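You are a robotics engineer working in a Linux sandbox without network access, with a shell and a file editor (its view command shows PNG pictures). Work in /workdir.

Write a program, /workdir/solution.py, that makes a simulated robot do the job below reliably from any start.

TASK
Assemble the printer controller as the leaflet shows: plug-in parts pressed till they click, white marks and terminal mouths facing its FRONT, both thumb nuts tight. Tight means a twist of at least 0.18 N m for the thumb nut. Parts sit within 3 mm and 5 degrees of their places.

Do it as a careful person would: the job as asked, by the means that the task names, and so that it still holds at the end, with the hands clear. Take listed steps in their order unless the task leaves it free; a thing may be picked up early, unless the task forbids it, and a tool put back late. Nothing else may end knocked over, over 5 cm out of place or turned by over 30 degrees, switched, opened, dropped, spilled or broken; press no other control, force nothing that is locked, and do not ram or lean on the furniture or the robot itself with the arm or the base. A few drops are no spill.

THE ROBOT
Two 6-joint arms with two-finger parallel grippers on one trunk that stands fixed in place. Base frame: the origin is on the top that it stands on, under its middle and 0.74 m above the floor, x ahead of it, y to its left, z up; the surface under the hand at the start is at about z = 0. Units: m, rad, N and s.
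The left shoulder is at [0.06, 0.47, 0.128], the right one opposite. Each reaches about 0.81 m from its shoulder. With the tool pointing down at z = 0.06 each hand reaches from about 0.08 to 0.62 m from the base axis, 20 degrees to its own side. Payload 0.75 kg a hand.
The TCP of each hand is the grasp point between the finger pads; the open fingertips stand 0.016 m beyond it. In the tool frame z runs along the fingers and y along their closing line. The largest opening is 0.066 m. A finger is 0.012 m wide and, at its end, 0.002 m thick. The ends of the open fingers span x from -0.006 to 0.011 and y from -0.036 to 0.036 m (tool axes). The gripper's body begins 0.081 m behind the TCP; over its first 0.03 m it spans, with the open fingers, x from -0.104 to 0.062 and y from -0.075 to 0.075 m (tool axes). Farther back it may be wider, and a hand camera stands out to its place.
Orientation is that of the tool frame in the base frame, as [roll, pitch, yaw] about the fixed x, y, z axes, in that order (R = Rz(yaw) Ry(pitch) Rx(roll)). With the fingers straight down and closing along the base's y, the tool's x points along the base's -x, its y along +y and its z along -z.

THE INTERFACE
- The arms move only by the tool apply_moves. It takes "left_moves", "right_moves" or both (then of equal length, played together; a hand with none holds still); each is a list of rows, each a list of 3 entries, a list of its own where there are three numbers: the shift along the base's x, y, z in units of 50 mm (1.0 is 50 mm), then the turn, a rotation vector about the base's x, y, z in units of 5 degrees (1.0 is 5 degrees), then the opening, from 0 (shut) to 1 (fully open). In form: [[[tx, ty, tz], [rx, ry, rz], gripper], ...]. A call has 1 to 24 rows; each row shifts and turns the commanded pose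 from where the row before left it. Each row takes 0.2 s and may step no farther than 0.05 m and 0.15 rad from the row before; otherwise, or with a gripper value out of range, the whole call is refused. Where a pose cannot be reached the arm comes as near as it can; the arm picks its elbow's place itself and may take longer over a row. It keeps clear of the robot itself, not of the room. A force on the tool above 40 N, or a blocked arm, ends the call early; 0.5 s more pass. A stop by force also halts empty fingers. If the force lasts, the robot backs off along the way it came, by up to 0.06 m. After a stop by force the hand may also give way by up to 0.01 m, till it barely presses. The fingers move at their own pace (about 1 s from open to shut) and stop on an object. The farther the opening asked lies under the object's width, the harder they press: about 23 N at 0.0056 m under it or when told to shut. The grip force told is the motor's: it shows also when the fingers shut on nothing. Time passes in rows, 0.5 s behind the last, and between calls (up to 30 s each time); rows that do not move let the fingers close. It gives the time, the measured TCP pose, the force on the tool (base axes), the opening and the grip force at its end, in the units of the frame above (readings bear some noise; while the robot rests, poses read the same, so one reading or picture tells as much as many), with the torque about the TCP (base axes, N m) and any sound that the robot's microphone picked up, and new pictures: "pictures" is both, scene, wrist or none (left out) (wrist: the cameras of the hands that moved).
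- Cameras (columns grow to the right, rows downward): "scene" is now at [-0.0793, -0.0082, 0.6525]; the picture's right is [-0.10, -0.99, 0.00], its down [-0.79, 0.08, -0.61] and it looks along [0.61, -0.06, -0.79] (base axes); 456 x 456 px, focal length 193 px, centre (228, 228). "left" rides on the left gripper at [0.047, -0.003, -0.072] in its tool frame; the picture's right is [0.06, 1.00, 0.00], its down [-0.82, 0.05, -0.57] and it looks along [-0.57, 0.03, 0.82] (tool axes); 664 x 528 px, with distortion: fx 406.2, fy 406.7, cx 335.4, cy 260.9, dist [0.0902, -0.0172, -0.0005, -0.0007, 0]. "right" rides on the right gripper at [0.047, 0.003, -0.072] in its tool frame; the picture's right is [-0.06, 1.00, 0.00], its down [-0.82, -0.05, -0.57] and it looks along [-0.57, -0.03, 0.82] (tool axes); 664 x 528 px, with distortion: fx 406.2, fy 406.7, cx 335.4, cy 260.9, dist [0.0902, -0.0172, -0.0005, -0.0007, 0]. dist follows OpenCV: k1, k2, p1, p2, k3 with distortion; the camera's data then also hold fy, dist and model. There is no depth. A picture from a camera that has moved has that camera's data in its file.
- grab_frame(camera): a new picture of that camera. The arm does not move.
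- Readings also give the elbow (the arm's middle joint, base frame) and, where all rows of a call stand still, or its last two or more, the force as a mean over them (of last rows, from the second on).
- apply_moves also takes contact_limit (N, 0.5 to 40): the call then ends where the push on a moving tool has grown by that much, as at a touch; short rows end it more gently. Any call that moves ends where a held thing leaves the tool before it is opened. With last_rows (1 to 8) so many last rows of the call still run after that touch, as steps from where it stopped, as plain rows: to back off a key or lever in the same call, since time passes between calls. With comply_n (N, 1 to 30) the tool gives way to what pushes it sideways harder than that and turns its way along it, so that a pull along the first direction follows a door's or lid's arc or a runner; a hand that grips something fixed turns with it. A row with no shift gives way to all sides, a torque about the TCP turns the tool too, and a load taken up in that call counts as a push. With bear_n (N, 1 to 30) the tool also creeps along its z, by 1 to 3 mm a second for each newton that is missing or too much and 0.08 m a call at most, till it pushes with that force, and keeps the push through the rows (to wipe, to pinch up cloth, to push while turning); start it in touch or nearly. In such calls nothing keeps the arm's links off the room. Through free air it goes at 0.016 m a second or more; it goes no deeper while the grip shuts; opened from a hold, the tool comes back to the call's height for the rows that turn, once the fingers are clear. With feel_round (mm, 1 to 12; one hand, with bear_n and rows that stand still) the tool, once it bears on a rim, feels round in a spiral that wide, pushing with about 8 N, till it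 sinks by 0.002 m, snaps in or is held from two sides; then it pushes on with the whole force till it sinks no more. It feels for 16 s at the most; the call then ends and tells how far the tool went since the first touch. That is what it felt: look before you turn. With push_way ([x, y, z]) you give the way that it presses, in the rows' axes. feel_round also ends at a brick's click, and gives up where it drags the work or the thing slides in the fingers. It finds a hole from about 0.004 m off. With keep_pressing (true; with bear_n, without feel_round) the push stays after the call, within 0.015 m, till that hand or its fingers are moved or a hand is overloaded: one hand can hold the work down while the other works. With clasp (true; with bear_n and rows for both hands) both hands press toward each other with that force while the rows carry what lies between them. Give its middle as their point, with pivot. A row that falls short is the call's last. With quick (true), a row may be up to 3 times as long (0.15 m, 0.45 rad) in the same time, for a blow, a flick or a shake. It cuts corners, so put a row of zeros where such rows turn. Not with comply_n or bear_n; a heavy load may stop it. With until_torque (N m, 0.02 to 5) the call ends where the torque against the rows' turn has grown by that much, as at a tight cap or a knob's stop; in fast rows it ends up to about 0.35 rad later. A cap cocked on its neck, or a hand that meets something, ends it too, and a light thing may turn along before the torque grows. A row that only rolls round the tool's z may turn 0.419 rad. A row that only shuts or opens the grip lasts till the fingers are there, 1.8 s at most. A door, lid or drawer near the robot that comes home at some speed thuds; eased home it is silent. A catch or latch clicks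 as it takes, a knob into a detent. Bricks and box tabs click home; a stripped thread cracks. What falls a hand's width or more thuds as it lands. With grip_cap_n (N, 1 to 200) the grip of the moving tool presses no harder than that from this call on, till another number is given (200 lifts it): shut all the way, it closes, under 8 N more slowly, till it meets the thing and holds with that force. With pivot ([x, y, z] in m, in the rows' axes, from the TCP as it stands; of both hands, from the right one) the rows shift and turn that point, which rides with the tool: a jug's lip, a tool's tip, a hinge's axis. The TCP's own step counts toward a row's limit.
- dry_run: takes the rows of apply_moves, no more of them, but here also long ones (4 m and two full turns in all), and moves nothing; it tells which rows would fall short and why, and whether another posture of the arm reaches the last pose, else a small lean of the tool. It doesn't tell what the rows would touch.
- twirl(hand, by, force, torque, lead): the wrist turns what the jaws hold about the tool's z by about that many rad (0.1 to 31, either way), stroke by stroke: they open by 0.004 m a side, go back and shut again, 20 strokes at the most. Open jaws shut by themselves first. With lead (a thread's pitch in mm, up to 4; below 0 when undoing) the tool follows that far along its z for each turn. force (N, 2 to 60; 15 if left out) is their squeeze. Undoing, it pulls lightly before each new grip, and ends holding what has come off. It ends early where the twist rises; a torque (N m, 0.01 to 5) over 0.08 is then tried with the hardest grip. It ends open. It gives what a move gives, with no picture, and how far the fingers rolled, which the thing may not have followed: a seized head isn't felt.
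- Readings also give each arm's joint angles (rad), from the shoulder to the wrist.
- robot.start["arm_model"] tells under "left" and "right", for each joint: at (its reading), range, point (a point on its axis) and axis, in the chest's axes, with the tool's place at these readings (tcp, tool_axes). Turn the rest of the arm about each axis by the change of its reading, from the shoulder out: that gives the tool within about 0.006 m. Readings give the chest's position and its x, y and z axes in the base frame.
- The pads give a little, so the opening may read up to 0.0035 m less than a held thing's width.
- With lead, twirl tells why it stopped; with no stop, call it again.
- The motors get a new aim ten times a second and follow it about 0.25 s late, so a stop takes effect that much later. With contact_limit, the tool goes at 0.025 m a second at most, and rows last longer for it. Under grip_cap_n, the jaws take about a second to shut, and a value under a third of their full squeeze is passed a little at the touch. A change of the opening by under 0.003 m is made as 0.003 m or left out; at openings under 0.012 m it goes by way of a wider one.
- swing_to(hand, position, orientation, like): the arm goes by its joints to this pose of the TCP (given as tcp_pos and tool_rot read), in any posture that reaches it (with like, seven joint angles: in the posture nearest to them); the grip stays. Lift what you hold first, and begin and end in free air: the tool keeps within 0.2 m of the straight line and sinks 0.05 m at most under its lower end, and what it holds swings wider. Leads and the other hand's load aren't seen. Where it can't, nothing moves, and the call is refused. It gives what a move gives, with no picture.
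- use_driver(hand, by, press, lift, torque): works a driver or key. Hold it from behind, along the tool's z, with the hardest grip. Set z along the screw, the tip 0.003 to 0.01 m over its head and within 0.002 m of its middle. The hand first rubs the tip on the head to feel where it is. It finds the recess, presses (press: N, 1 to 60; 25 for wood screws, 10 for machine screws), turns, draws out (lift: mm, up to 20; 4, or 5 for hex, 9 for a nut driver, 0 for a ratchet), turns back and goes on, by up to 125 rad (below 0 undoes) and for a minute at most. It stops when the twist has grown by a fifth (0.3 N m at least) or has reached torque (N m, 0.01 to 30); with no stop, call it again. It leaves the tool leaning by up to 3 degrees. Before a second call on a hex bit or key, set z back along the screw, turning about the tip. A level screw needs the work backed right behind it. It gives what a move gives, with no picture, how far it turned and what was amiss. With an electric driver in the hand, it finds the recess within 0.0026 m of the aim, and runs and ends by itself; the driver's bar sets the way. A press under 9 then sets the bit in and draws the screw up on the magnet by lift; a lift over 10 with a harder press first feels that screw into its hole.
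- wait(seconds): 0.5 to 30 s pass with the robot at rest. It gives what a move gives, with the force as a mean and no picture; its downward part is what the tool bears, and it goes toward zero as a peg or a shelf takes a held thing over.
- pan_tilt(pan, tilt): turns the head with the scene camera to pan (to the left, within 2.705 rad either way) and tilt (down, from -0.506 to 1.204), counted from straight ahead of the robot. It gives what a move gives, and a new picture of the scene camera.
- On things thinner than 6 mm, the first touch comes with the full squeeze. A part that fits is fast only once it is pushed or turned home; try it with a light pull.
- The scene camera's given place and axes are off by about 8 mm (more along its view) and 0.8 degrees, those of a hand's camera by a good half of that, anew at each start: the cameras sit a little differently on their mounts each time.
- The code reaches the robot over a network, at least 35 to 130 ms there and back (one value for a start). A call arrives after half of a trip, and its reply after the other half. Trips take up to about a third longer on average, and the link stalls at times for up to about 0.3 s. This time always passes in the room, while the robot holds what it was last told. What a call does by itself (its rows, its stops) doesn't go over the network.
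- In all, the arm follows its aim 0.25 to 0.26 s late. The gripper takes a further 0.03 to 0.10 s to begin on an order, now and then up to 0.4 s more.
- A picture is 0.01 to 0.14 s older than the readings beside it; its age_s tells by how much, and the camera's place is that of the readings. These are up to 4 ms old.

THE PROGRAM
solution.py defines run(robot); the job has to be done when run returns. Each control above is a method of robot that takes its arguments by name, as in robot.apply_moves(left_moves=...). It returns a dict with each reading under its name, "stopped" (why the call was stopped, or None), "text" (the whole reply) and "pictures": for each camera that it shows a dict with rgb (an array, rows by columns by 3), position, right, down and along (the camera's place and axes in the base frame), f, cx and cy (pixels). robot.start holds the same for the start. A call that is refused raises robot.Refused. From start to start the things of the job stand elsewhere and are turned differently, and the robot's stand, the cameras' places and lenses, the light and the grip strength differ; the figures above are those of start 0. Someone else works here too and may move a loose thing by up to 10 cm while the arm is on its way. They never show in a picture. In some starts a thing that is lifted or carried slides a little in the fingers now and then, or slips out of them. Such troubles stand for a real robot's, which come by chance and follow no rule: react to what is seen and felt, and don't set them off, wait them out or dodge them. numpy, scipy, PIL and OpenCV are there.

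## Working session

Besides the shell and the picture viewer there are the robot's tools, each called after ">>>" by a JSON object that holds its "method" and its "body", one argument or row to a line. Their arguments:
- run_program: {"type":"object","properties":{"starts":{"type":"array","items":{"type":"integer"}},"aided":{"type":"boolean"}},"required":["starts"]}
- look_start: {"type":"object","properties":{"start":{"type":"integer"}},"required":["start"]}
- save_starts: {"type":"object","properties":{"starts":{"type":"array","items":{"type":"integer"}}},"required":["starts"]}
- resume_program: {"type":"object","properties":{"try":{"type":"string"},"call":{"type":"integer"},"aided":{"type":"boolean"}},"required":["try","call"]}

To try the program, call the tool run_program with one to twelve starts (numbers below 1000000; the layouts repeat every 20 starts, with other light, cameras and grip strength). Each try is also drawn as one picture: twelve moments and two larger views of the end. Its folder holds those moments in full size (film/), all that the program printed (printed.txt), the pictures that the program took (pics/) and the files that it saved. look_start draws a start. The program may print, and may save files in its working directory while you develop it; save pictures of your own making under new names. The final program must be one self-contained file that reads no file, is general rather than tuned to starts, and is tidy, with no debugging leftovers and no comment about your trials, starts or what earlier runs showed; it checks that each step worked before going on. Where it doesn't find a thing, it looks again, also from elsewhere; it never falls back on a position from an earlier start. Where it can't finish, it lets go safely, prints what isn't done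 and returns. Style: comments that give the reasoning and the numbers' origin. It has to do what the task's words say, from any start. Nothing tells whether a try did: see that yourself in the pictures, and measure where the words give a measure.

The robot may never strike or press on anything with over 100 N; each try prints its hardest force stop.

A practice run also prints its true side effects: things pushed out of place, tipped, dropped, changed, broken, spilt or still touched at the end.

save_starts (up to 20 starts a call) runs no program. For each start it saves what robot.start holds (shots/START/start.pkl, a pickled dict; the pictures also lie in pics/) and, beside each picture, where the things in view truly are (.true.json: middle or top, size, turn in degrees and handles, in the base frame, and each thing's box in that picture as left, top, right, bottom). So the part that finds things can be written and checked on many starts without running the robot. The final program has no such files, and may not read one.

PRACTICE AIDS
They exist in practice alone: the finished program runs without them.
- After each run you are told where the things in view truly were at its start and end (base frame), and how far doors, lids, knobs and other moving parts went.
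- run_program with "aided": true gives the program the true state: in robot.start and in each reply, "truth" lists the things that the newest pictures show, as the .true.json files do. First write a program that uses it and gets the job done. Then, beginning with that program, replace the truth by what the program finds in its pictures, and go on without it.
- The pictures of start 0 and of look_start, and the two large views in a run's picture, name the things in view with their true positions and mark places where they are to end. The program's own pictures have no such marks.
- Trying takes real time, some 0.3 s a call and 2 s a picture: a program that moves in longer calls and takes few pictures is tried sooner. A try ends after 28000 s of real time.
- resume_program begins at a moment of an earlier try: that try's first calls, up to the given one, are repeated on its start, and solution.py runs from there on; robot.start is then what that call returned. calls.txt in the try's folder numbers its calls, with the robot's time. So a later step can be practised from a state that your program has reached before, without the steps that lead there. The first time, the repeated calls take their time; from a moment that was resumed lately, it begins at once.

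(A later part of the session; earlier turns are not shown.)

```bash
cd /workdir; head -36 runs/004_start1/printed.txt | cut -c1-130
```

```text
 [  37.2  199.7 -229.1] [ 0.38 -0.63  0.03] -> [-5.  -5.4 -2. ] [-0.72  0.51  0.21] [-6.0, -6.6, -2.0] None 2.2 1.57
zero [0 0 0] [0 0 0] -> [-3.5 -4.  -1.6] [-0.49  0.29  0.09] [-6.7, -6.1, -1.1] None 3.0 0.57
zero [0 0 0] [0 0 0] -> [-3.4 -3.8 -1.6] [-0.44  0.29  0.09] [-5.1, -5.8, -1.1] None 3.8 0.51
zero [0 0 0] [0 0 0] -> [-3.3 -3.7 -1.5] [-0.44  0.29  0.09] [-6.2, -5.9, -0.1] None 4.7 0.52
[-3.1 -3.2 -1.4]
 [1. 0. 0.] [0 0 0] -> [-3.2 -3.2 -2. ] [-0.44  0.29  0.09] [-6.2, -6.6, -1.2] None 8.1 0.72
 [1. 0. 0.] [0 0 0] -> [-2.7 -2.7 -2.2] [-0.44  0.29  0.09] [-5.8, -6.8, -1.8] None 8.8 0.52
 [1. 0. 0.] [0 0 0] -> [-1.6 -3.  -2.7] [-0.43  0.29 -0.03] [-6.6, -7.0, -0.9] None 9.7 0.53
 [1. 0. 0.] [0 0 0] -> [-0.7 -2.9 -2.8] [-0.43  0.29 -0.03] [-6.3, -7.3, -1.9] None 10.5 0.53
 [1. 0. 0.] [0 0 0] -> [ 0.8 -2.8 -2.1] [-0.26  0.23 -0.03] [-7.6, -7.3, -2.3] None 11.3 0.51
 [1. 0. 0.] [0 0 0] -> [ 1.  -2.8 -3. ] [-0.38  0.17  0.02] [-5.9, -6.9, -2.8] None 12.1 0.53
 [1. 0. 0.] [0 0 0] -> [ 2.5 -2.5 -2.4] [-0.32  0.17 -0.02] [-7.2, -7.1, -2.3] None 12.9 0.56
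 [-1.  0.  0.] [0 0 0] -> [ 2.6 -2.4 -2.3] [-0.32  0.17 -0.02] [-5.9, -8.1, -2.5] None 13.7 0.7
 [-1.  0.  0.] [0 0 0] -> [ 2.7 -2.4 -2.3] [-0.32  0.17 -0.02] [-1.8, -3.0, -0.1] None 14.5 0.51
 [-1.  0.  0.] [0 0 0] -> [ 2.7 -2.4 -2.3] [-0.32  0.17 -0.02] [0.3, 0.4, 0.7] None 15.3 0.53
 [-1.  0.  0.] [0 0 0] -> [ 2.6 -2.3 -2.4] [-0.32  0.17 -0.02] [2.4, 2.4, 2.1] None 16.1 0.51
 [-1.  0.  0.] [0 0 0] -> [ 1.4 -1.8 -2.5] [-0.32  0.17 -0.02] [3.2, 4.4, 1.9] None 16.9 0.49
 [-1.  0.  0.] [0 0 0] -> [ 0.7 -0.9 -2.7] [-0.32  0.17 -0.02] [3.2, 3.3, 0.5] None 17.7 0.54
 [-1.  0.  0.] [0 0 0] -> [-0.2 -1.  -3.4] [-0.44  0.29  0.02] [4.8, 5.8, 1.3] None 18.5 0.58
 [0. 1. 0.] [0 0 0] -> [-0.5 -0.9 -3.5] [-0.44  0.29  0.02] [3.1, 2.7, 1.1] None 19.4 0.68
 [0. 1. 0.] [0 0 0] -> [-1.3 -0.2 -3.4] [-0.44  0.29  0.09] [1.2, -0.2, 1.0] None 20.2 0.53
 [0. 1. 0.] [0 0 0] -> [-1.3 -0.1 -3.4] [-0.44  0.29  0.09] [-1.2, -2.2, -0.6] None 21.0 0.56
 [0. 1. 0.] [0 0 0] -> [-1.9  0.2 -3.4] [-0.44  0.29  0.09] [-3.6, -4.3, -1.6] None 21.8 0.54
 [0. 1. 0.] [0 0 0] -> [-2.9  1.4 -3.1] [-0.44  0.17  0.09] [-5.8, -7.9, -2.7] None 22.6 0.59
 [0. 1. 0.] [0 0 0] -> [-2.7  2.2 -2.7] [-0.32  0.17  0.15] [-6.1, -7.5, -2.4] None 23.4 0.52
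 [0. 1. 0.] [0 0 0] -> [-2.6  2.4 -2.6] [-0.32  0.17  0.15] [-7.0, -7.7, -2.5] None 24.2 0.53
 [ 0. -1.  0.] [0 0 0] -> [-2.6  2.5 -2.6] [-0.32  0.17  0.15] [-6.0, -7.2, -2.8] None 25.0 0.65
 [ 0. -1.  0.] [0 0 0] -> [-2.6  2.5 -2.5] [-0.32  0.17  0.15] [-5.5, -6.2, -1.9] None 25.8 0.5
 [ 0. -1.  0.] [0 0 0] -> [-2.5  2.5 -2.4] [-0.32  0.17  0.15] [-0.9, -2.2, -0.1] None 26.6 0.54
 [ 0. -1.  0.] [0 0 0] -> [-2.5  2.5 -2.5] [-0.32  0.17  0.15] [1.2, 0.8, 0.6] None 27.4 0.56
 [ 0. -1.  0.] [0 0 0] -> [-2.3  2.3 -2.6] [-0.32  0.17  0.03] [3.3, 4.0, 2.5] None 28.2 0.53
 [ 0. -1.  0.] [0 0 0] -> [-1.9  1.  -3.5] [-0.38  0.29  0.03] [4.8, 5.8, 2.2] None 29.0 0.57
 [ 0. -1.  0.] [0 0 0] -> [-1.6 -0.1 -4.4] [-0.49  0.29  0.04] [6.0, 6.3, 2.2] None 29.9 0.59
 [0. 0. 1.] [0 0 0] -> [-1.6 -0.5 -5.1] [-0.49  0.29  0.04] [5.3, 7.3, 1.0] None 30.7 0.68
 [0. 0. 1.] [0 0 0] -> [-1.7 -0.6 -5.1] [-0.49  0.29  0.04] [5.2, 7.0, 1.0] None 31.6 0.59
 [0. 0. 1.] [0 0 0] -> [-2.1 -1.  -5.1] [-0.72  0.4   0.04] [1.3, 1.3, -3.6] None 32.5 0.53
```

```bash
cd /workdir; cat > dev/base0.py <<'EOF'
import numpy as np, pickle, time
from scipy.spatial.transform import Rotation as Rot
def rot(v): return Rot.from_rotvec(v).as_matrix()
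def rv(R): return Rot.from_matrix(R).as_rotvec()
def Rx(a): c,s=np.cos(a),np.sin(a); return np.array([[1,0,0],[0,c,-s],[0,s,c]])
def Ry(a): c,s=np.cos(a),np.sin(a); return np.array([[c,0,s],[0,1,0],[-s,0,c]])
def Rz(a): c,s=np.cos(a),np.sin(a); return np.array([[c,-s,0],[s,c,0],[0,0,1]])
def TT(R=np.eye(3),p=(0,0,0)):
    T=np.eye(4); T[:3,:3]=R; T[:3,3]=p; return T
def inv(T): return TT(T[:3,:3].T,-T[:3,:3].T@T[:3,3])
SH={'left':np.array([.06,.47,.128]),'right':np.array([.06,-.47,.128])}
SG={'left':np.array([-1,1,1,-1,1,-1.]),'right':np.ones(6)}
LO=np.array([-3.054,-1.815,.035,-3.054,-1.832,-3.054]); HI=np.array([3.054,1.221,3.106,3.054,2.199,3.054])
UP=np.array([.05955,0,.3]); L2=.3; L3=.1998
def fk(h,q,jac=False):
    R1=Rz(q[0]); R2=R1@Ry(q[1]); R3=R2@Ry(q[2]); R4=R3@Rz(q[3]); R5=R4@Ry(q[4]); R=R5@Rz(q[5])
    S=SH[h]; E=S+R2@UP; W=E+R3[:,2]*L2; p=W+R[:,2]*L3
    T=TT(R,p)
    if not jac: return T
    A=np.array([R1[:,2],R1[:,1],R1[:,1],R3[:,2],R4[:,1],R[:,2]]); P=np.array([S,S,E,W,W,W])
    return T,np.vstack([np.cross(A,p-P).T,A.T])
def ik(h,T,m=0.0):
    W=T[:3,3]-L3*T[:3,2]-SH[h]; q1=np.arctan2(W[1],W[0]); r=np.hypot(W[0],W[1]); L1=np.linalg.norm(UP); ph=np.arctan2(UP[0],UP[2])
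    c=(r*r+W[2]**2-L1*L1-L2*L2)/(2*L1*L2)
    if abs(c)>1: return None
    e=np.arccos(c); q2=np.arctan2(r,W[2])-np.arctan2(L2*np.sin(e),L1+L2*c)-ph; q3=e+ph
    M=(Rz(q1)@Ry(q2+q3)).T@T[:3,:3]
    q=np.array([q1,q2,q3,np.arctan2(M[1,2],M[0,2]),np.arccos(np.clip(M[2,2],-1,1)),np.arctan2(M[2,1],-M[2,0])])
    return q if (q>LO+m).all() and (q<HI-m).all() and e>0.15+m else None
DOWN=Ry(np.pi)
def readT(r,h): return TT(Rot.from_euler('xyz',r[h+'_tool_rot']).as_matrix(),r[h+'_tcp_pos'])
def readq(r,h): return np.delete(np.array(r[h+'_joint angles']),2)*SG[h]
def camT(p):
    R=np.array([p['right'],p['down'],p['along']]).T
    u,_,v=np.linalg.svd(R); return TT(u@v,p['position'])
class Rig:
    def __init__(s,robot):
        s.robot=robot; s.last=robot.start; s.log=[]
        s.cmd={h:readT(s.last,h) for h in SH}; s.g={h:1.0 for h in SH}
        s.t2c={h:inv(readT(s.last,h))@camT(s.last['pictures'][h]) for h in SH if h in s.last['pictures']}
    def path(s,h,Ts,g=None,pics=None,tag='',**kw):
        if g is not None: s.g[h]=g
        rows=[]
        for T in Ts:
            d=T[:3,3]-s.cmd[h][:3,3]; w=rv(T[:3,:3]@s.cmd[h][:3,:3].T)
            n=int(max(1,np.ceil(np.linalg.norm(d)/.049),np.ceil(np.linalg.norm(w)/.148)))
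            rows+=[[list(d/n/.05),list(np.degrees(w)/n/5),s.g[h]]]*n
            s.cmd[h]=T.copy()
        while rows:
            now,rows=rows[:24],rows[24:]
            k=dict(kw)
            if pics and not rows: k['pictures']=pics
            t=time.time()
            r=s.robot.apply_moves(**{h+'_moves':now},**k)
            r['real']=time.time()-t
        return s.note(r,h,tag)
    def note(s,r,h,tag=''):
        s.last=r; r['hand']=h; r['cmd']=s.cmd[h].copy(); r['tag']=tag; s.log.append(r); return r
    def goq(s,h,T,**kw):
        q1=ik(h,T); q0=ik(h,s.cmd[h])
        if q1 is None: print('unreachable',h,T[:3,3]); return None
        for n in range(1,200):
            Ts=[s.cmd[h]]+[fk(h,q0+(q1-q0)*k/n) for k in range(1,n+1)]
            if all(np.linalg.norm(a[:3,3]-b[:3,3])<.049 and np.linalg.norm(rv(a[:3,:3]@b[:3,:3].T))<.148 for a,b in zip(Ts,Ts[1:])): break
        return s.path(h,Ts[1:],**kw)
    def lookT(s,h,target,dist,yaw,tilt,roll=0):
        R=Rz(np.radians(yaw))@Rx(np.radians(roll))@Ry(np.radians(-tilt))@DOWN
        C=s.t2c[h]; Rc=R@C[:3,:3]
        d=Rc@np.array([0,-0.1,1.]); d/=np.linalg.norm(d)
        return TT(R,np.array(target)-dist*d-R@C[:3,3])
    def save(s,name='log.pkl'):
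        pickle.dump([s.robot.start]+s.log,open(name,'wb'))
EOF
cat > solution.py <<'EOF'
import sys; sys.path.insert(0,'/workdir/dev')
from base0 import *
def run(robot):
    g=Rig(robot); rng=np.random.default_rng(1)
    tr=robot.start['truth']
    things=tr if isinstance(tr,list) else tr['things']
    B=[t for t in things if t['name']=='main board'][0]['centre']
    t0=time.time()
    # left arm: main board from many sides
    poses=[]
    while len(poses)<30:
        T=g.lookT('left',np.array(B)+[rng.uniform(-.03,.03),rng.uniform(-.04,.04),0],rng.uniform(.17,.27),rng.uniform(-170,130),rng.uniform(-35,25),rng.uniform(-25,25))
        q=ik('left',T,.05)
        if q is not None and T[2,3]>.085: poses.append((q[5],T))
    poses.sort(key=lambda a:a[0])
    for _,T in poses: g.goq('left',T,pics='wrist',tag='board')
    print('left done',time.time()-t0, g.last['clock'])
    g.goq('left',TT(DOWN,[.25,.40,.2]))
    # right arm: pockets, chassis and parts
    poses=[]
    while len(poses)<30:
        T=g.lookT('right',np.array(B)+[rng.uniform(0,.12),rng.uniform(-.56,-.42),-.02],rng.uniform(.15,.25),rng.uniform(-130,170),rng.uniform(-35,25),rng.uniform(-25,25))
        q=ik('right',T,.05)
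        if q is not None and T[2,3]>.085: poses.append((q[5],T))
    poses.sort(key=lambda a:a[0])
    for _,T in poses: g.goq('right',T,pics='wrist',tag='kit')
    print('right done',time.time()-t0, g.last['clock'])
    g.save()
EOF
```

```text
(no output)
```

>>> {"method": "run_program", "body": {
  "starts": [1,16,5],
  "aided": true
}}

```text
start 1: the program ran to its end; ended at 124 s after 62 calls; force stops 0; side effects: none; picture: runs/005_start1/film.png
truly, at the start (base frame, m): controller chassis middle [0.345, 0.0, 0.042], turned -90.0 degrees; main board middle [0.278, 0.25, 0.031], turned -90.0 degrees; bridge pillar middle [0.341, -0.208, 0.026], turned -90.0 degrees; fan bridge middle [0.425, 0.25, 0.027], turned -90.0 degrees; motor driver middle [0.461, -0.013, 0.02], turned -44.0 degrees; motor driver middle [0.406, -0.158, 0.02], turned 87.0 degrees; motor driver middle [0.398, -0.308, 0.02], turned -23.0 degrees; motor driver middle [0.347, -0.322, 0.02], turned 150.0 degrees; motor driver middle [0.514, -0.291, 0.013], turned 118.0 degrees; network module middle [0.305, -0.175, 0.021], turned -90.0 degrees; flat fuse middle [0.471, -0.227, 0.012], turned -94.0 degrees; flat fuse middle [0.303, -0.373, 0.01], turned -90.0 degrees; terminal block middle [0.211, -0.3, 0.016], turned 21.0 degrees; terminal block middle [0.05, -0.299, 0.007], turned 94.0 degrees; terminal block middle [0.238, -0.355, 0.016], turned -111.0 degrees; thumb nut middle [0.421, -0.261, 0.017], turned -180.0 degrees
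truly, at the end (base frame, m): controller chassis middle [0.345, 0.0, 0.042], turned -90.0 degrees; main board middle [0.278, 0.25, 0.031], turned -90.0 degrees; bridge pillar middle [0.341, -0.208, 0.026], turned -90.0 degrees; fan bridge middle [0.425, 0.25, 0.027], turned -90.0 degrees; motor driver middle [0.461, -0.013, 0.02], turned -44.0 degrees; motor driver middle [0.406, -0.158, 0.02], turned 87.0 degrees; motor driver middle [0.398, -0.308, 0.02], turned -23.0 degrees; motor driver middle [0.347, -0.322, 0.02], turned 150.0 degrees; motor driver middle [0.514, -0.291, 0.013], turned 118.0 degrees; network module middle [0.305, -0.175, 0.021], turned -90.0 degrees; flat fuse middle [0.471, -0.227, 0.012], turned -94.0 degrees; flat fuse middle [0.303, -0.373, 0.01], turned -90.0 degrees; terminal block middle [0.211, -0.3, 0.016], turned 21.0 degrees; terminal block middle [0.05, -0.299, 0.007], turned 94.0 degrees; terminal block middle [0.238, -0.355, 0.016], turned -111.0 degrees; thumb nut middle [0.421, -0.261, 0.017], turned -180.0 degrees
left done 56.781503200531006 53.3
right done 127.76705431938171 124.2

start 16: the program ran to its end; ended at 121 s after 62 calls; force stops 0; side effects: none; picture: runs/005_start16/film.png
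truly, at the start (base frame, m): controller chassis middle [0.345, 0.0, 0.042], turned -90.0 degrees; main board middle [0.278, 0.25, 0.031], turned -90.0 degrees; bridge pillar middle [0.478, -0.095, 0.026], turned 142.0 degrees; bridge pillar middle [0.507, -0.009, 0.013], turned -49.0 degrees; fan bridge middle [0.425, 0.25, 0.027], turned -90.0 degrees; motor driver middle [0.467, 0.042, 0.02], turned 75.0 degrees; motor driver middle [0.337, -0.181, 0.02], turned 20.0 degrees; motor driver middle [0.316, -0.275, 0.02], turned 111.0 degrees; motor driver middle [0.505, -0.28, 0.013], turned -74.0 degrees; motor driver middle [0.37, -0.339, 0.022], turned -90.0 degrees; network module middle [0.477, -0.159, 0.018], turned 52.0 degrees; flat fuse middle [0.321, -0.381, 0.003], turned -161.0 degrees; terminal block middle [0.199, -0.194, 0.016], turned -179.0 degrees; terminal block middle [0.247, -0.389, 0.007], turned 161.0 degrees; terminal block middle [0.239, -0.339, 0.016], turned 138.0 degrees; terminal block middle [0.178, -0.325, 0.011], turned -147.0 degrees
truly, at the end (base frame, m): controller chassis middle [0.345, 0.0, 0.042], turned -90.0 degrees; main board middle [0.278, 0.25, 0.031], turned -90.0 degrees; fan bridge middle [0.425, 0.25, 0.027], turned -90.0 degrees; motor driver middle [0.337, -0.181, 0.02], turned 20.0 degrees; motor driver middle [0.316, -0.275, 0.02], turned 111.0 degrees; motor driver middle [0.505, -0.28, 0.013], turned -74.0 degrees; motor driver middle [0.37, -0.339, 0.022], turned -90.0 degrees; network module middle [0.477, -0.159, 0.018], turned 52.0 degrees; flat fuse middle [0.321, -0.381, 0.003], turned -161.0 degrees; flat fuse middle [0.293, -0.23, 0.012], turned -161.0 degrees; terminal block middle [0.199,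 -0.194, 0.016], turned -179.0 degrees; terminal block middle [0.247, -0.389, 0.007], turned 161.0 degrees; terminal block middle [0.239, -0.339, 0.016], turned 138.0 degrees; terminal block middle [0.178, -0.325, 0.011], turned -147.0 degrees; thumb nut middle [0.44, -0.265, 0.017], turned -90.0 degrees; thumb nut middle [0.441, -0.384, 0.013], turned -3.0 degrees
left done 55.89221549034119 51.9
right done 126.98040008544922 120.6

start 5: the program ran to its end; ended at 122 s after 62 calls; force stops 0; side effects: none; picture: runs/005_start5/film.png
truly, at the start (base frame, m): controller chassis middle [0.345, 0.0, 0.042], turned -90.0 degrees; main board middle [0.278, 0.25, 0.031], turned -90.0 degrees; bridge pillar middle [0.507, -0.104, 0.007], turned 89.0 degrees; fan bridge middle [0.425, 0.25, 0.027], turned -90.0 degrees; motor driver middle [0.311, -0.199, 0.021], turned 57.0 degrees; motor driver middle [0.297, -0.399, 0.01], turned 16.0 degrees; motor driver middle [0.413, -0.369, 0.02], turned 141.0 degrees; motor driver middle [0.353, -0.364, 0.02], turned -105.0 degrees; network module middle [0.327, -0.156, 0.019], turned 83.0 degrees; flat fuse middle [0.505, -0.29, 0.003], turned 65.0 degrees; terminal block middle [0.068, -0.138, 0.007], turned 143.0 degrees; terminal block middle [0.096, -0.299, 0.007], turned -128.0 degrees; terminal block middle [0.197, -0.287, 0.016], turned -89.0 degrees; terminal block middle [0.2, -0.358, 0.016], turned 31.0 degrees; thumb nut middle [0.44, -0.265, 0.017], turned -90.0 degrees; thumb nut middle [0.44, -0.325, 0.017], turned -90.0 degrees
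truly, at the end (base frame, m): controller chassis middle [0.345, 0.0, 0.042], turned -90.0 degrees; main board middle [0.278, 0.25, 0.031], turned -90.0 degrees; fan bridge middle [0.425, 0.25, 0.027], turned -90.0 degrees; motor driver middle [0.311, -0.199, 0.021], turned 57.0 degrees; motor driver middle [0.297, -0.399, 0.01], turned 16.0 degrees; motor driver middle [0.413, -0.369, 0.02], turned 141.0 degrees; motor driver middle [0.353, -0.364, 0.02], turned -105.0 degrees; network module middle [0.327, -0.156, 0.019], turned 83.0 degrees; flat fuse middle [0.505, -0.29, 0.003], turned 65.0 degrees; flat fuse middle [0.328, -0.266, 0.012], turned 99.0 degrees; terminal block middle [0.068, -0.138, 0.007], turned 143.0 degrees; terminal block middle [0.096, -0.299, 0.007], turned -128.0 degrees; terminal block middle [0.197, -0.287, 0.016], turned -89.0 degrees; terminal block middle [0.2, -0.358, 0.016], turned 31.0 degrees; thumb nut middle [0.44, -0.265, 0.017], turned -90.0 degrees; thumb nut middle [0.44, -0.325, 0.017], turned -90.0 degrees
left done 58.99265670776367 52.5
right done 131.7185983657837 122.3
```

```bash
cd /workdir; ls runs; df -h /workdir | tail -1; du -sh runs/*
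```

```text
002_start13
003_start1
004_start1
005_start1
005_start16
005_start5
/dev/vda        252G  1.8G   80G   3% /
1.2M	runs/002_start13
30M	runs/003_start1
4.5M	runs/004_start1
92M	runs/005_start1
93M	runs/005_start16
93M	runs/005_start5
```

```bash
cd /workdir; cat > dev/geo0.py <<'EOF'
import numpy as np, cv2, pickle
from base0 import *
class View:
    maps={}
    def __init__(s,p,T=None):
        s.K=np.array([[p['f'],0,p['cx']],[0,p.get('fy',p['f']),p['cy']],[0,0,1.]])
        rgb=p['rgb']; s.h,s.w=rgb.shape[:2]
        if 'dist' in p:
            m=cv2.initUndistortRectifyMap(s.K,np.array(p['dist']),None,s.K,(s.w,s.h),cv2.CV_32FC1)
            rgb=cv2.remap(rgb,*m,cv2.INTER_CUBIC)
            s.valid=(m[0]>1)&(m[0]<s.w-2)&(m[1]>1)&(m[1]<s.h-2)
        else: s.valid=np.ones((s.h,s.w),bool)
        s.rgb=rgb; s.img=cv2.GaussianBlur(rgb.astype(np.float32),(0,0),.6)
        s.T=camT(p) if T is None else T
        s.f=np.array([s.K[0,0],s.K[1,1]]); s.c=s.K[:2,2].copy()
    def proj(s,Pc): return Pc[...,:2]/Pc[...,2:]*s.f+s.c
    def px(s,Pw): return s.proj((np.asarray(Pw)-s.T[:3,3])@s.T[:3,:3])
    def rays(s,uv):
        uv=np.asarray(uv,float); return np.concatenate([(uv-s.c)/s.f,np.ones(uv.shape[:-1]+(1,))],-1)
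    def onz(s,uv,z):
        d=s.rays(uv)@s.T[:3,:3].T; return s.T[:3,3]+d*((z-s.T[2,3])/d[...,2:])
def app(T,P): return np.asarray(P)@T[:3,:3].T+T[:3,3]
def prism(poly,z0,z1,mat,R=np.eye(3),smooth=False): return dict(poly=np.array(poly,float),z=(z0,z1),mat=mat,R=R,smooth=smooth)
def box(x,y,z,mat): return prism([(x[0],y[0]),(x[1],y[0]),(x[1],y[1]),(x[0],y[1])],z[0],z[1],mat)
def cbox(cx,cy,w,d,z0,z1,mat): return box((cx-w/2,cx+w/2),(cy-d/2,cy+d/2),(z0,z1),mat)
def cyl(cx,cy,dia,z0,z1,mat,n=16,R=np.eye(3),smooth=True,ph=0):
    a=np.arange(n)*2*np.pi/n+ph; k=1/np.sqrt(np.cos(np.pi/n)) if smooth else 1
    return prism(np.c_[cx+k*dia/2*np.cos(a),cy+k*dia/2*np.sin(a)],z0,z1,mat,R,smooth)
def frame(cx,cy,w,d,t,z0,z1,mat):
    return [cbox(cx+s*(w-t)/2,cy,t,d,z0,z1,mat) for s in (-1,1)]+[cbox(cx,cy+s*(d-t)/2,w,t,z0,z1,mat) for s in (-1,1)]
class Solid:
    def __init__(s,pieces,step=1.5,counts=None):
        N=[];D=[];own=[];E=[];s.mat=[];s.verts=[];soft=[]
        for i,p in enumerate(pieces):
            P=p['poly']*1e-3; n=len(P); z0,z1=np.array(p['z'])*1e-3; R=p['R']; b=len(N)
            lo=np.c_[P,np.full(n,z0)]@R.T; hi=np.c_[P,np.full(n,z1)]@R.T; s.verts+=[lo,hi]
            for k in range(n):
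                e=P[(k+1)%n]-P[k]; m=R@np.array([e[1],-e[0],0])/np.linalg.norm(e); N.append(m); D.append(m@lo[k]); soft.append(p['smooth'])
                E+=[(lo[k],lo[(k+1)%n],b+k,b+n,False),(hi[k],hi[(k+1)%n],b+k,b+n+1,False),(lo[k],hi[k],b+k,b+(k-1)%n,p['smooth'])]
            N+=[-R[:,2],R[:,2]]; D+=[-z0,z1]; own+=[i]*(n+2); s.mat+=[p['mat']]*(n+2); soft+=[False]*2
        s.N=np.array(N); s.D=np.array(D); s.own=np.array(own); s.mat=np.array(s.mat); s.verts=np.vstack(s.verts); s.soft=np.array(soft)
        s.first=np.flatnonzero(np.diff(s.own,prepend=-1))
        L=np.array([np.linalg.norm(e[1]-e[0]) for e in E])
        s.counts=cnt=np.floor(L/(step*1e-3)+.5).astype(int) if counts is None else counts
        idx=np.repeat(np.arange(len(E)),cnt); t=np.concatenate([(np.arange(c)+.5)/max(c,1) for c in cnt])
        A=np.array([e[0] for e in E]); B=np.array([e[1] for e in E])
        s.P=A[idx]+(B-A)[idx]*t[:,None]; s.tan=((B-A)/np.maximum(L,1e-9)[:,None])[idx]
        s.faces=np.array([e[2:4] for e in E])[idx]; s.round=np.array([e[4] for e in E])[idx]; s.E=E
    def cast(s,M,rays):
        "M: model->camera. returns depth and face of each ray"
        o=-M[:3,:3].T@M[:3,3]; gap=s.D-s.N@o; gap[np.abs(gap)<1e-7]=1e-7
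        U=((s.N@M[:3,:3].T)/gap[:,None]).astype(np.float32)@rays.T.astype(np.float32)
        fr=(gap<0)[:,None]; F=np.where(fr,U,np.float32(np.inf))
        en=np.minimum.reduceat(F,s.first); ex=np.maximum.reduceat(np.where(fr,np.float32(0),U),s.first)
        en[en<=ex]=0; k=en.argmax(0); u=en[k,np.arange(len(k))]
        face=((F==u)&(s.own[:,None]==k)).argmax(0); face[u<=0]=-1
        return 1/np.maximum(u,1e-3),face
    def edges(s,v,M,off=1.0):
        o=-M[:3,:3].T@M[:3,3]; fr=s.D-s.N@o<0; a=fr[s.faces]
        i=np.flatnonzero(np.where(s.round,a[:,0]!=a[:,1],a.any(1)))
        Pc=app(M,s.P[i]); ok=Pc[:,2]>.02; i=i[ok]; Pc=Pc[ok]; uv=v.proj(Pc)
        ok=(uv>4).all(1)&(uv<[v.w-5,v.h-5]).all(1); i=i[ok];Pc=Pc[ok];uv=uv[ok]
        ok=v.valid[uv[:,1].astype(int),uv[:,0].astype(int)]; i=i[ok];Pc=Pc[ok];uv=uv[ok]
        t=v.proj(Pc+1e-4*s.tan[i]@M[:3,:3].T)-uv; n=t[:,::-1]*[1,-1]/np.linalg.norm(t,axis=1,keepdims=True)
        z,f=s.cast(M,v.rays(np.vstack([uv,uv-off*n,uv+off*n]))); z=z.reshape(3,-1); f=f.reshape(3,-1)[1:]
        m=np.where(f>=0,s.mat[f],-1)
        same=(m[0]==m[1])&(((s.N[f[0]]*s.N[f[1]]).sum(1)>.9)&(np.abs(z[1]-z[2])<.0025)|(m[0]<0))
        ok=(z[0]>Pc[:,2]-3e-4)&~same
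        return i[ok],n[ok],m[:,ok]
def seek(v,uv,n,R,thr=4):
    k=np.arange(-R-1,R+2); g=(uv[:,None]+k[None,:,None]*n[:,None]).astype(np.float32)
    pr=cv2.remap(v.img,g[...,0],g[...,1],cv2.INTER_LINEAR)
    G=np.linalg.norm(pr[:,2:]-pr[:,:-2],axis=2)/2; kk=k[1:-1]
    peak=np.zeros_like(G,bool); peak[:,1:-1]=(G[:,1:-1]>=G[:,2:])&(G[:,1:-1]>G[:,:-2])
    sc=np.where(peak,np.sqrt(G)*np.exp(-.5*(kk/(.7*R))**2),0); j=sc.argmax(1).clip(1,len(kk)-2); r=np.arange(len(j))
    a,b,c=G[r,j-1],G[r,j],G[r,j+1]; d=kk[j]+np.clip(.5*(a-c)/np.minimum(a-2*b+c,-1e-6),-.5,.5)
    return d,np.where(sc.max(1)>0,np.clip((b-thr)/10,0,1),0)
def jac(v,Pc,n,piv):
    z=Pc[:,2]; a=n*v.f/z[:,None]; g=np.c_[a,-(a*Pc[:,:2]).sum(1)/z]
    return np.c_[g,np.cross(Pc-piv,g)]
def fit(S,v,M,Rs=(12,8,5,3,3,2)):
    for R in Rs:
        i,n,m=S.edges(v,M); uv=v.proj(app(M,S.P[i])); d,w=seek(v,uv,n,R); tgt=uv+d[:,None]*n
        for it in range(4):
            Pc=app(M,S.P[i]); e=((tgt-v.proj(Pc))*n).sum(1); piv=Pc.mean(0); J=jac(v,Pc,n,piv)
            W=w/(1+(e/(R/(2+it)))**2)**2; x=np.linalg.solve(J.T@(J*W[:,None])+np.eye(6)*1e-3,J.T@(W*e))
            Q=rot(x[3:]); M=TT(Q,piv-Q@piv+x[:3])@M
    return M,((np.abs(e)<1)&(w>0)).mean(),np.median(np.abs(e[w>0]))
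def draw(S,v,M,k=2,im=None,col=(255,0,255)):
    if im is None: im=cv2.resize(v.rgb,None,fx=k,fy=k,interpolation=cv2.INTER_CUBIC)
    i,n,m=S.edges(v,M); uv=(v.proj(app(M,S.P[i]))+.5)*k-.5
    for u in uv: cv2.circle(im,(int(round(u[0])),int(round(u[1]))),0,col,-1)
    return im
def save(n,im): cv2.imwrite('/workdir/pics/'+n+'.png',np.ascontiguousarray(im[:,:,::-1]))
def ortho(v,M,x,y,z,res=.1):
    "top view of model plane z (mm) ; M model->camera"
    X,Y=np.meshgrid(np.arange(x[0],x[1],res),np.arange(y[1],y[0],-res)); P=np.dstack([X,Y,np.full_like(X,z)])*1e-3
    uv=v.proj(app(M,P)).astype(np.float32)
    return cv2.remap(v.rgb,uv[...,0],uv[...,1],cv2.INTER_CUBIC), cv2.remap(v.valid.astype(np.uint8),uv[...,0],uv[...,1],cv2.INTER_NEAREST)>0
def grid(im,x,y,res,step=10):
    im=im.copy()
    for a in np.arange(np.ceil(x[0]/step)*step,x[1],step):
        u=int(round((a-x[0])/res)); im[::4,min(u,im.shape[1]-1)]=(255,255,0); cv2.putText(im,'%g'%a,(u+1,12),0,.4,(255,60,60),1)
    for a in np.arange(np.ceil(y[0]/step)*step,y[1],step):
        u=int(round((y[1]-a)/res)); im[min(u,im.shape[0]-1),::4]=(255,255,0); cv2.putText(im,'%g'%a,(1,u-1),0,.4,(255,60,60),1)
    return im
def tile(ims,n):
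    h=max(i.shape[0] for i in ims); w=max(i.shape[1] for i in ims)
    ims=[np.pad(i,((0,h-i.shape[0]),(0,w-i.shape[1]),(0,0))) for i in ims]; ims+=[np.zeros_like(ims[0])]*(-len(ims)%n)
    return np.vstack([np.hstack(ims[k:k+n]) for k in range(0,len(ims),n)])
EOF
cat > dev/t1.py <<'EOF'
from geo0 import *
log=pickle.load(open('/workdir/runs/005_start1/log.pkl','rb'))
vs=[View(r['pictures']['left']) for r in log[1:] if r['tag']=='board']
# finger mask: always-dark pixels
st=np.array([v.img.max(2) for v in vs]); fm=cv2.dilate((np.percentile(st,85,axis=0)<105).astype(np.uint8),np.ones((9,9)))>0
for v in vs: v.valid&=~fm
B=TT(Rz(-np.pi/2),[.278,.25,.021])
S=Solid([cbox(0,0,192,124,-2,0,1)])
out=[];Ms=[]
for v in vs:
    a=v.img; v0=v.img
    g=((a[...,1]-(a[...,0]+a[...,2])/2)/(a.sum(2)+30)>.06).astype(np.uint8)
    cs,_=cv2.findContours(g,cv2.RETR_EXTERNAL,cv2.CHAIN_APPROX_SIMPLE); hull=cv2.convexHull(np.vstack([c for c in cs if cv2.contourArea(c)>1500]))
    m=np.zeros(a.shape,np.float32); cv2.fillConvexPoly(m,hull,(100,100,100)); v.img=cv2.GaussianBlur(m,(0,0),1)
    M,_,_=fit(S,v,inv(v.T)@B,(50,40,20,10)); v.img=v0
    M,fr,me=fit(S,v,M,(5,3,3)); Ms.append(M)
    E=inv(v.T)@B@inv(M)
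    print(round(fr,2),round(me,2),np.round(E[:3,3]*1e3,1),np.round(np.degrees(rv(E[:3,:3])),1))
pickle.dump(Ms,open('/workdir/dev/Ms1.pkl','wb'))
x=(-100,100);y=(-66,66)
ims=[ortho(v,M,x,y,0,.125) for v,M in zip(vs,Ms)]
A=np.array([np.where(k[...,None],i,np.nan) for i,k in ims],np.float16)
med=np.vstack([np.nanmedian(A[:,k:k+100].astype(np.float32),0) for k in range(0,A.shape[1],100)])
save('a',grid(np.nan_to_num(med).astype(np.uint8),x,y,.125))
EOF
cd dev; python3 t1.py 2>&1 | grep -v Warn
```

```text
0.91 0.24 [5.7 4.3 4.6] [ 2.2  3.4 -1.4]
0.94 0.11 [ 1.9  3.8 11.5] [2.3 4.2 2.8]
1.0 0.11 [-1.9  4.6  6.4] [ 2.3  4.9 -1.2]
0.74 0.3 [ 4.1 -0.8 10.2] [2.8 4.9 0.2]
1.0 0.09 [1.3 2.3 5.6] [ 3.1  3.8 -2.1]
1.0 0.1 [1.  5.6 2.1] [5.3 2.3 0.5]
0.86 0.11 [3.4 5.3 6.2] [5.4 1.7 1.5]
0.99 0.2 [3.4 0.7 5. ] [ 4.3  3.1 -1.1]
0.99 0.09 [4.1 3.2 6.4] [5.3 0.9 1. ]
1.0 0.16 [-3.5  6.  -1.5] [ 5.5  1.8 -1.3]
0.96 0.14 [3.1 4.5 0.4] [ 5.8 -0.1 -0.7]
1.0 0.14 [ 1.2 -4.8  3.1] [ 3.8 -2.5 -2.7]
0.6 0.46 [-51.2  38.7  25.7] [16.8 15.2 -2. ]
0.51 0.2 [  340.9 -1040.7  -928.9] [-53.5  55.5 128.5]
0.95 0.1 [-4.3 -3.7  4.9] [-0.3 -3.9 -3.5]
1.0 0.12 [-8.  -7.7  6.2] [-0.  -3.  -4.5]
0.6 0.18 [28.4 43.7 36.1] [ 14.7 -12.4  -6.6]
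0.99 0.14 [-0.4 -0.1  4.2] [-0.9 -4.4 -4. ]
0.99 0.08 [-8.  -8.6  8.6] [-0.4 -3.8 -4.1]
1.0 0.07 [-4.  -7.1  7.3] [-1.7 -3.7 -4. ]
0.99 0.13 [-3.3 -3.8  8.1] [-3.1 -3.3 -3.4]
0.59 0.17 [ 48.  134.1  29.6] [ 23.7  -9.1 -10.3]
0.37 0.18 [161.5 158.3 112.2] [ 33.3 -27.5 -13. ]
1.0 0.08 [-4.8 -5.7 12.1] [-5.6 -0.9 -1. ]
1.0 0.06 [-9.9 -3.5 11.2] [-4.3  1.9 -3.4]
0.5 0.1 [-94.7 -16.1  -3.2] [-5.1 17.1 17.2]
1.0 0.08 [-9.6 -0.8 14.7] [-4.9  3.  -1.4]
0.96 0.1 [-2.4 -0.2  6.1] [-3.   4.8 -0.5]
0.75 0.14 [-4.4 -0.5  8.5] [-3.7  4.6  1.3]
0.85 0.18 [-1.6  0.5  2.5] [-1.6  5.4  0.5]
```

View /workdir/pics/a.png

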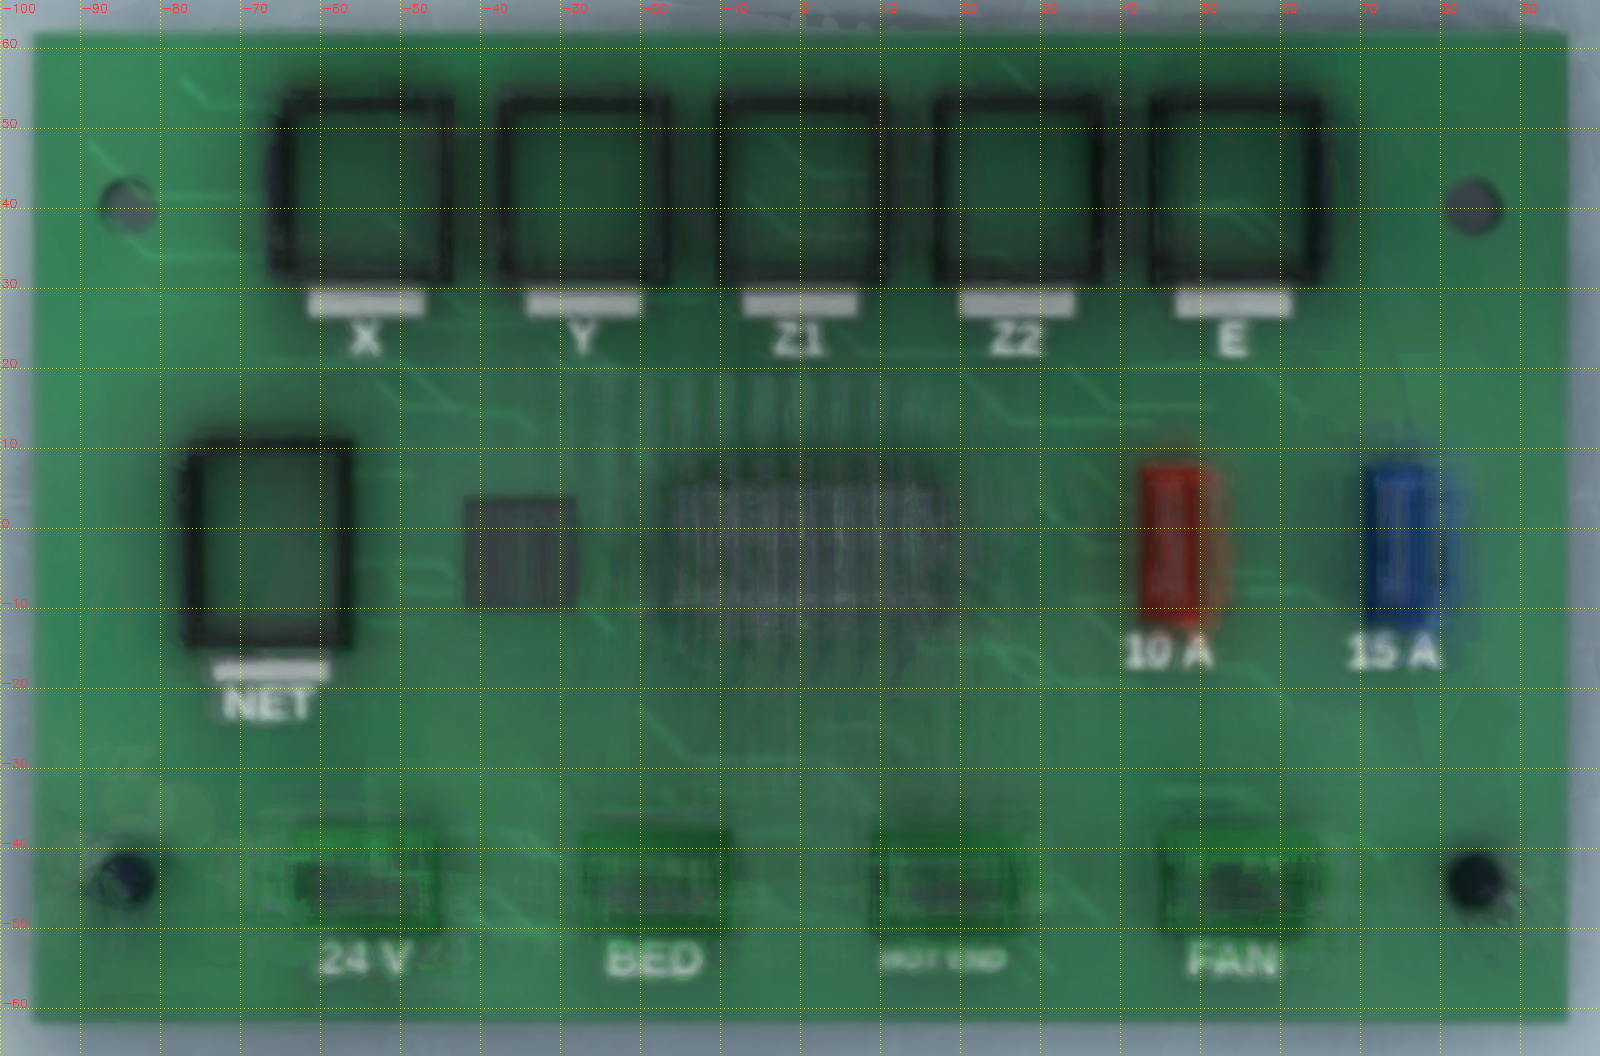

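```bash
cd /workdir/dev; cat > ba0.py <<'EOF'
from geo0 import *
def ba(make,P,free,obs,Rs=(6,4,3,3,2),step=1.5,shared=None,fitK=False,verbose=True,prior=.02):
    """obs: list of [view,M]; free poses per view; P dict in mm"""
    P=dict(P)
    for R in Rs:
        S=Solid(make(P),step); dS=[(Solid(make({**P,k:P[k]+.01}),step,S.counts).P-S.P)/.01 for k in free]
        data=[]
        for v,M in obs:
            i,n,m=S.edges(v,M); uv=v.proj(app(M,S.P[i])); d,w=seek(v,uv,n,R); data.append((i,n,uv+d[:,None]*n,w))
        x=np.zeros(len(free))
        for it in range(4):
            X=S.P+sum(a*b for a,b in zip(x,dS)) if free else S.P
            H=np.eye(len(free))*prior; g=np.zeros(len(free)); keep=[]; es=[]
            for (v,M),(i,n,tgt,w) in zip(obs,data):
                Pc=app(M,X[i]); e=((tgt-v.proj(Pc))*n).sum(1); piv=Pc.mean(0); J=jac(v,Pc,n,piv)
                Jp=np.array([(J[:,:3]*(d[i]@M[:3,:3].T)).sum(1) for d in dS]).T.reshape(len(i),len(free))
                W=w/(1+(e/(R/(2+it)))**2)**2
                A=np.linalg.inv(J.T@(J*W[:,None])+np.eye(6)*1e-3); Bm=J.T@(Jp*W[:,None]); b=J.T@(W*e)
                H+=Jp.T@(Jp*W[:,None])-Bm.T@A@Bm; g+=Jp.T@(W*e)-Bm.T@A@b; keep.append((A,Bm,b,piv)); es.append(e[w>0])
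            dx=np.linalg.solve(H,g) if free else x; x=x+dx
            for o,(A,Bm,b,piv) in zip(obs,keep):
                y=A@(b-Bm@dx); Q=rot(y[3:]); o[1]=TT(Q,piv-Q@piv+y[:3])@o[1]
        for k,a in zip(free,x): P[k]+=a
    if verbose:
        print({k:round(float(P[k]),2) for k in free}); print('inl',np.round([np.mean(np.abs(e)<.7) for e in es],2))
    return P
def fingermask(vs):
    st=np.array([v.img.max(2) for v in vs]); fm=cv2.dilate((np.percentile(st,85,axis=0)<105).astype(np.uint8),np.ones((9,9)))>0
    for v in vs: v.valid&=~fm
    return fm
def board(P):
    p=[cbox(0,0,192,124,-P['t'],0,1)]
    for k in range(5):
        x=(k-2)*P['dp']; p+=frame(x,P['dy'],P['dw'],P['dd'],P['dt'],0,P['dh'],2)+[cbox(x,P['my'],P['mw'],P['md'],0,.05,3)]
    p+=frame(P['nx'],P['ny'],P['nw'],P['nd'],P['dt'],0,P['nh'],2)+[cbox(P['nx'],P['nmy'],P['mw'],P['md'],0,.05,3)]
    p+=frame(P['f1'],P['fy'],P['fw'],P['fd'],P['ft'],0,P['fh'],4)+frame(P['f2'],P['fy'],P['fw'],P['fd'],P['ft'],0,P['fh'],5)
    for k in range(4): p+=frame((k-1.5)*P['tp'],P['ty'],P['tw'],P['td'],P['tt'],0,P['th'],6)
    p+=[cbox(P['cx'],P['cy'],P['cw'],P['cw'],0,P['ch'],2)]
    for s in (-1,1): p+=[cyl(s*P['hx'],P['hy'],P['hd'],0,.05,7),cyl(s*P['kx'],P['ky'],P['kd'],0,P['kh'],2)]
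    p+=[cbox(P['sx'],P['sy'],8*P['sp']+P['st'],P['sd'],0,P['sb'],8)]+[cbox(P['sx']+(k-4)*P['sp'],P['sy'],P['st'],P['sd'],P['sb'],P['sh'],8) for k in range(9)]
    return p
EOF
cat > t2.py <<'EOF'
from ba0 import *
log=pickle.load(open('/workdir/runs/005_start1/log.pkl','rb'))
vs=[View(r['pictures']['left']) for r in log[1:] if r['tag']=='board']; fingermask(vs)
Ms=pickle.load(open('Ms1.pkl','rb'))
obs=[[v,M] for k,(v,M) in enumerate(zip(vs,Ms)) if k not in (12,13,16,21,22,25,3,28,29)]
P=dict(t=2,dp=27,dy=42,dw=20.5,dd=23,dt=2,dh=6,my=28.2,mw=14,md=3.2,nx=-66,ny=-2,nw=20.5,nd=26.5,nh=6,nmy=-18,f1=46,f2=74,fy=-2,fw=7,fd=20,ft=2,fh=8,tp=36,ty=-44,tw=19,td=13,tt=2,th=6,cx=-35,cy=-3,cw=14,ch=1.5,hx=84,hy=40,hd=7.5,kx=84,ky=-44,kd=8,kh=8,sx=0,sy=-2,sp=4,st=1.4,sd=18,sb=3,sh=22)
P=ba(board,P,list(P),obs,(6,5,4,3,3,2,2))
pickle.dump(P,open('Pboard.pkl','wb'))
S=Solid(board(P),.4)
save('a',tile([draw(S,*obs[k],k=2)[100:800,150:1150] for k in (4,15)],2))
EOF
time python3 t2.py
```

```text
{'t': 0.39, 'dp': 27.04, 'dy': 41.67, 'dw': 21.88, 'dd': 22.87, 'dt': 1.2, 'dh': 6.81, 'my': 28.3, 'mw': 14.4, 'md': 3.4, 'nx': -66.1, 'ny': -1.77, 'nw': 20.98, 'nd': 26.95, 'nh': 7.11, 'nmy': -17.06, 'f1': 46.1, 'f2': 74.13, 'fy': -1.88, 'fw': 8.25, 'fd': 20.22, 'ft': 1.81, 'fh': 7.54, 'tp': 36.04, 'ty': -43.84, 'tw': 19.19, 'td': 13.17, 'tt': 1.73, 'th': 7.69, 'cx': -35.04, 'cy': -2.86, 'cw': 14.41, 'ch': 0.61, 'hx': 84.04, 'hy': 40.19, 'hd': 7.5, 'kx': 84.06, 'ky': -43.9, 'kd': 6.73, 'kh': 9.19, 'sx': 0.07, 'sy': -2.83, 'sp': 4.04, 'st': 0.03, 'sd': 17.88, 'sb': 4.42, 'sh': 21.78}
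inl [0.77 0.74 0.76 0.72 0.73 0.74 0.75 0.74 0.77 0.73 0.73 0.79 0.77 0.81
 0.75 0.76 0.76 0.71 0.81 0.78 0.76]
real	0m26.705s
user	0m37.743s
sys	0m1.816s
```

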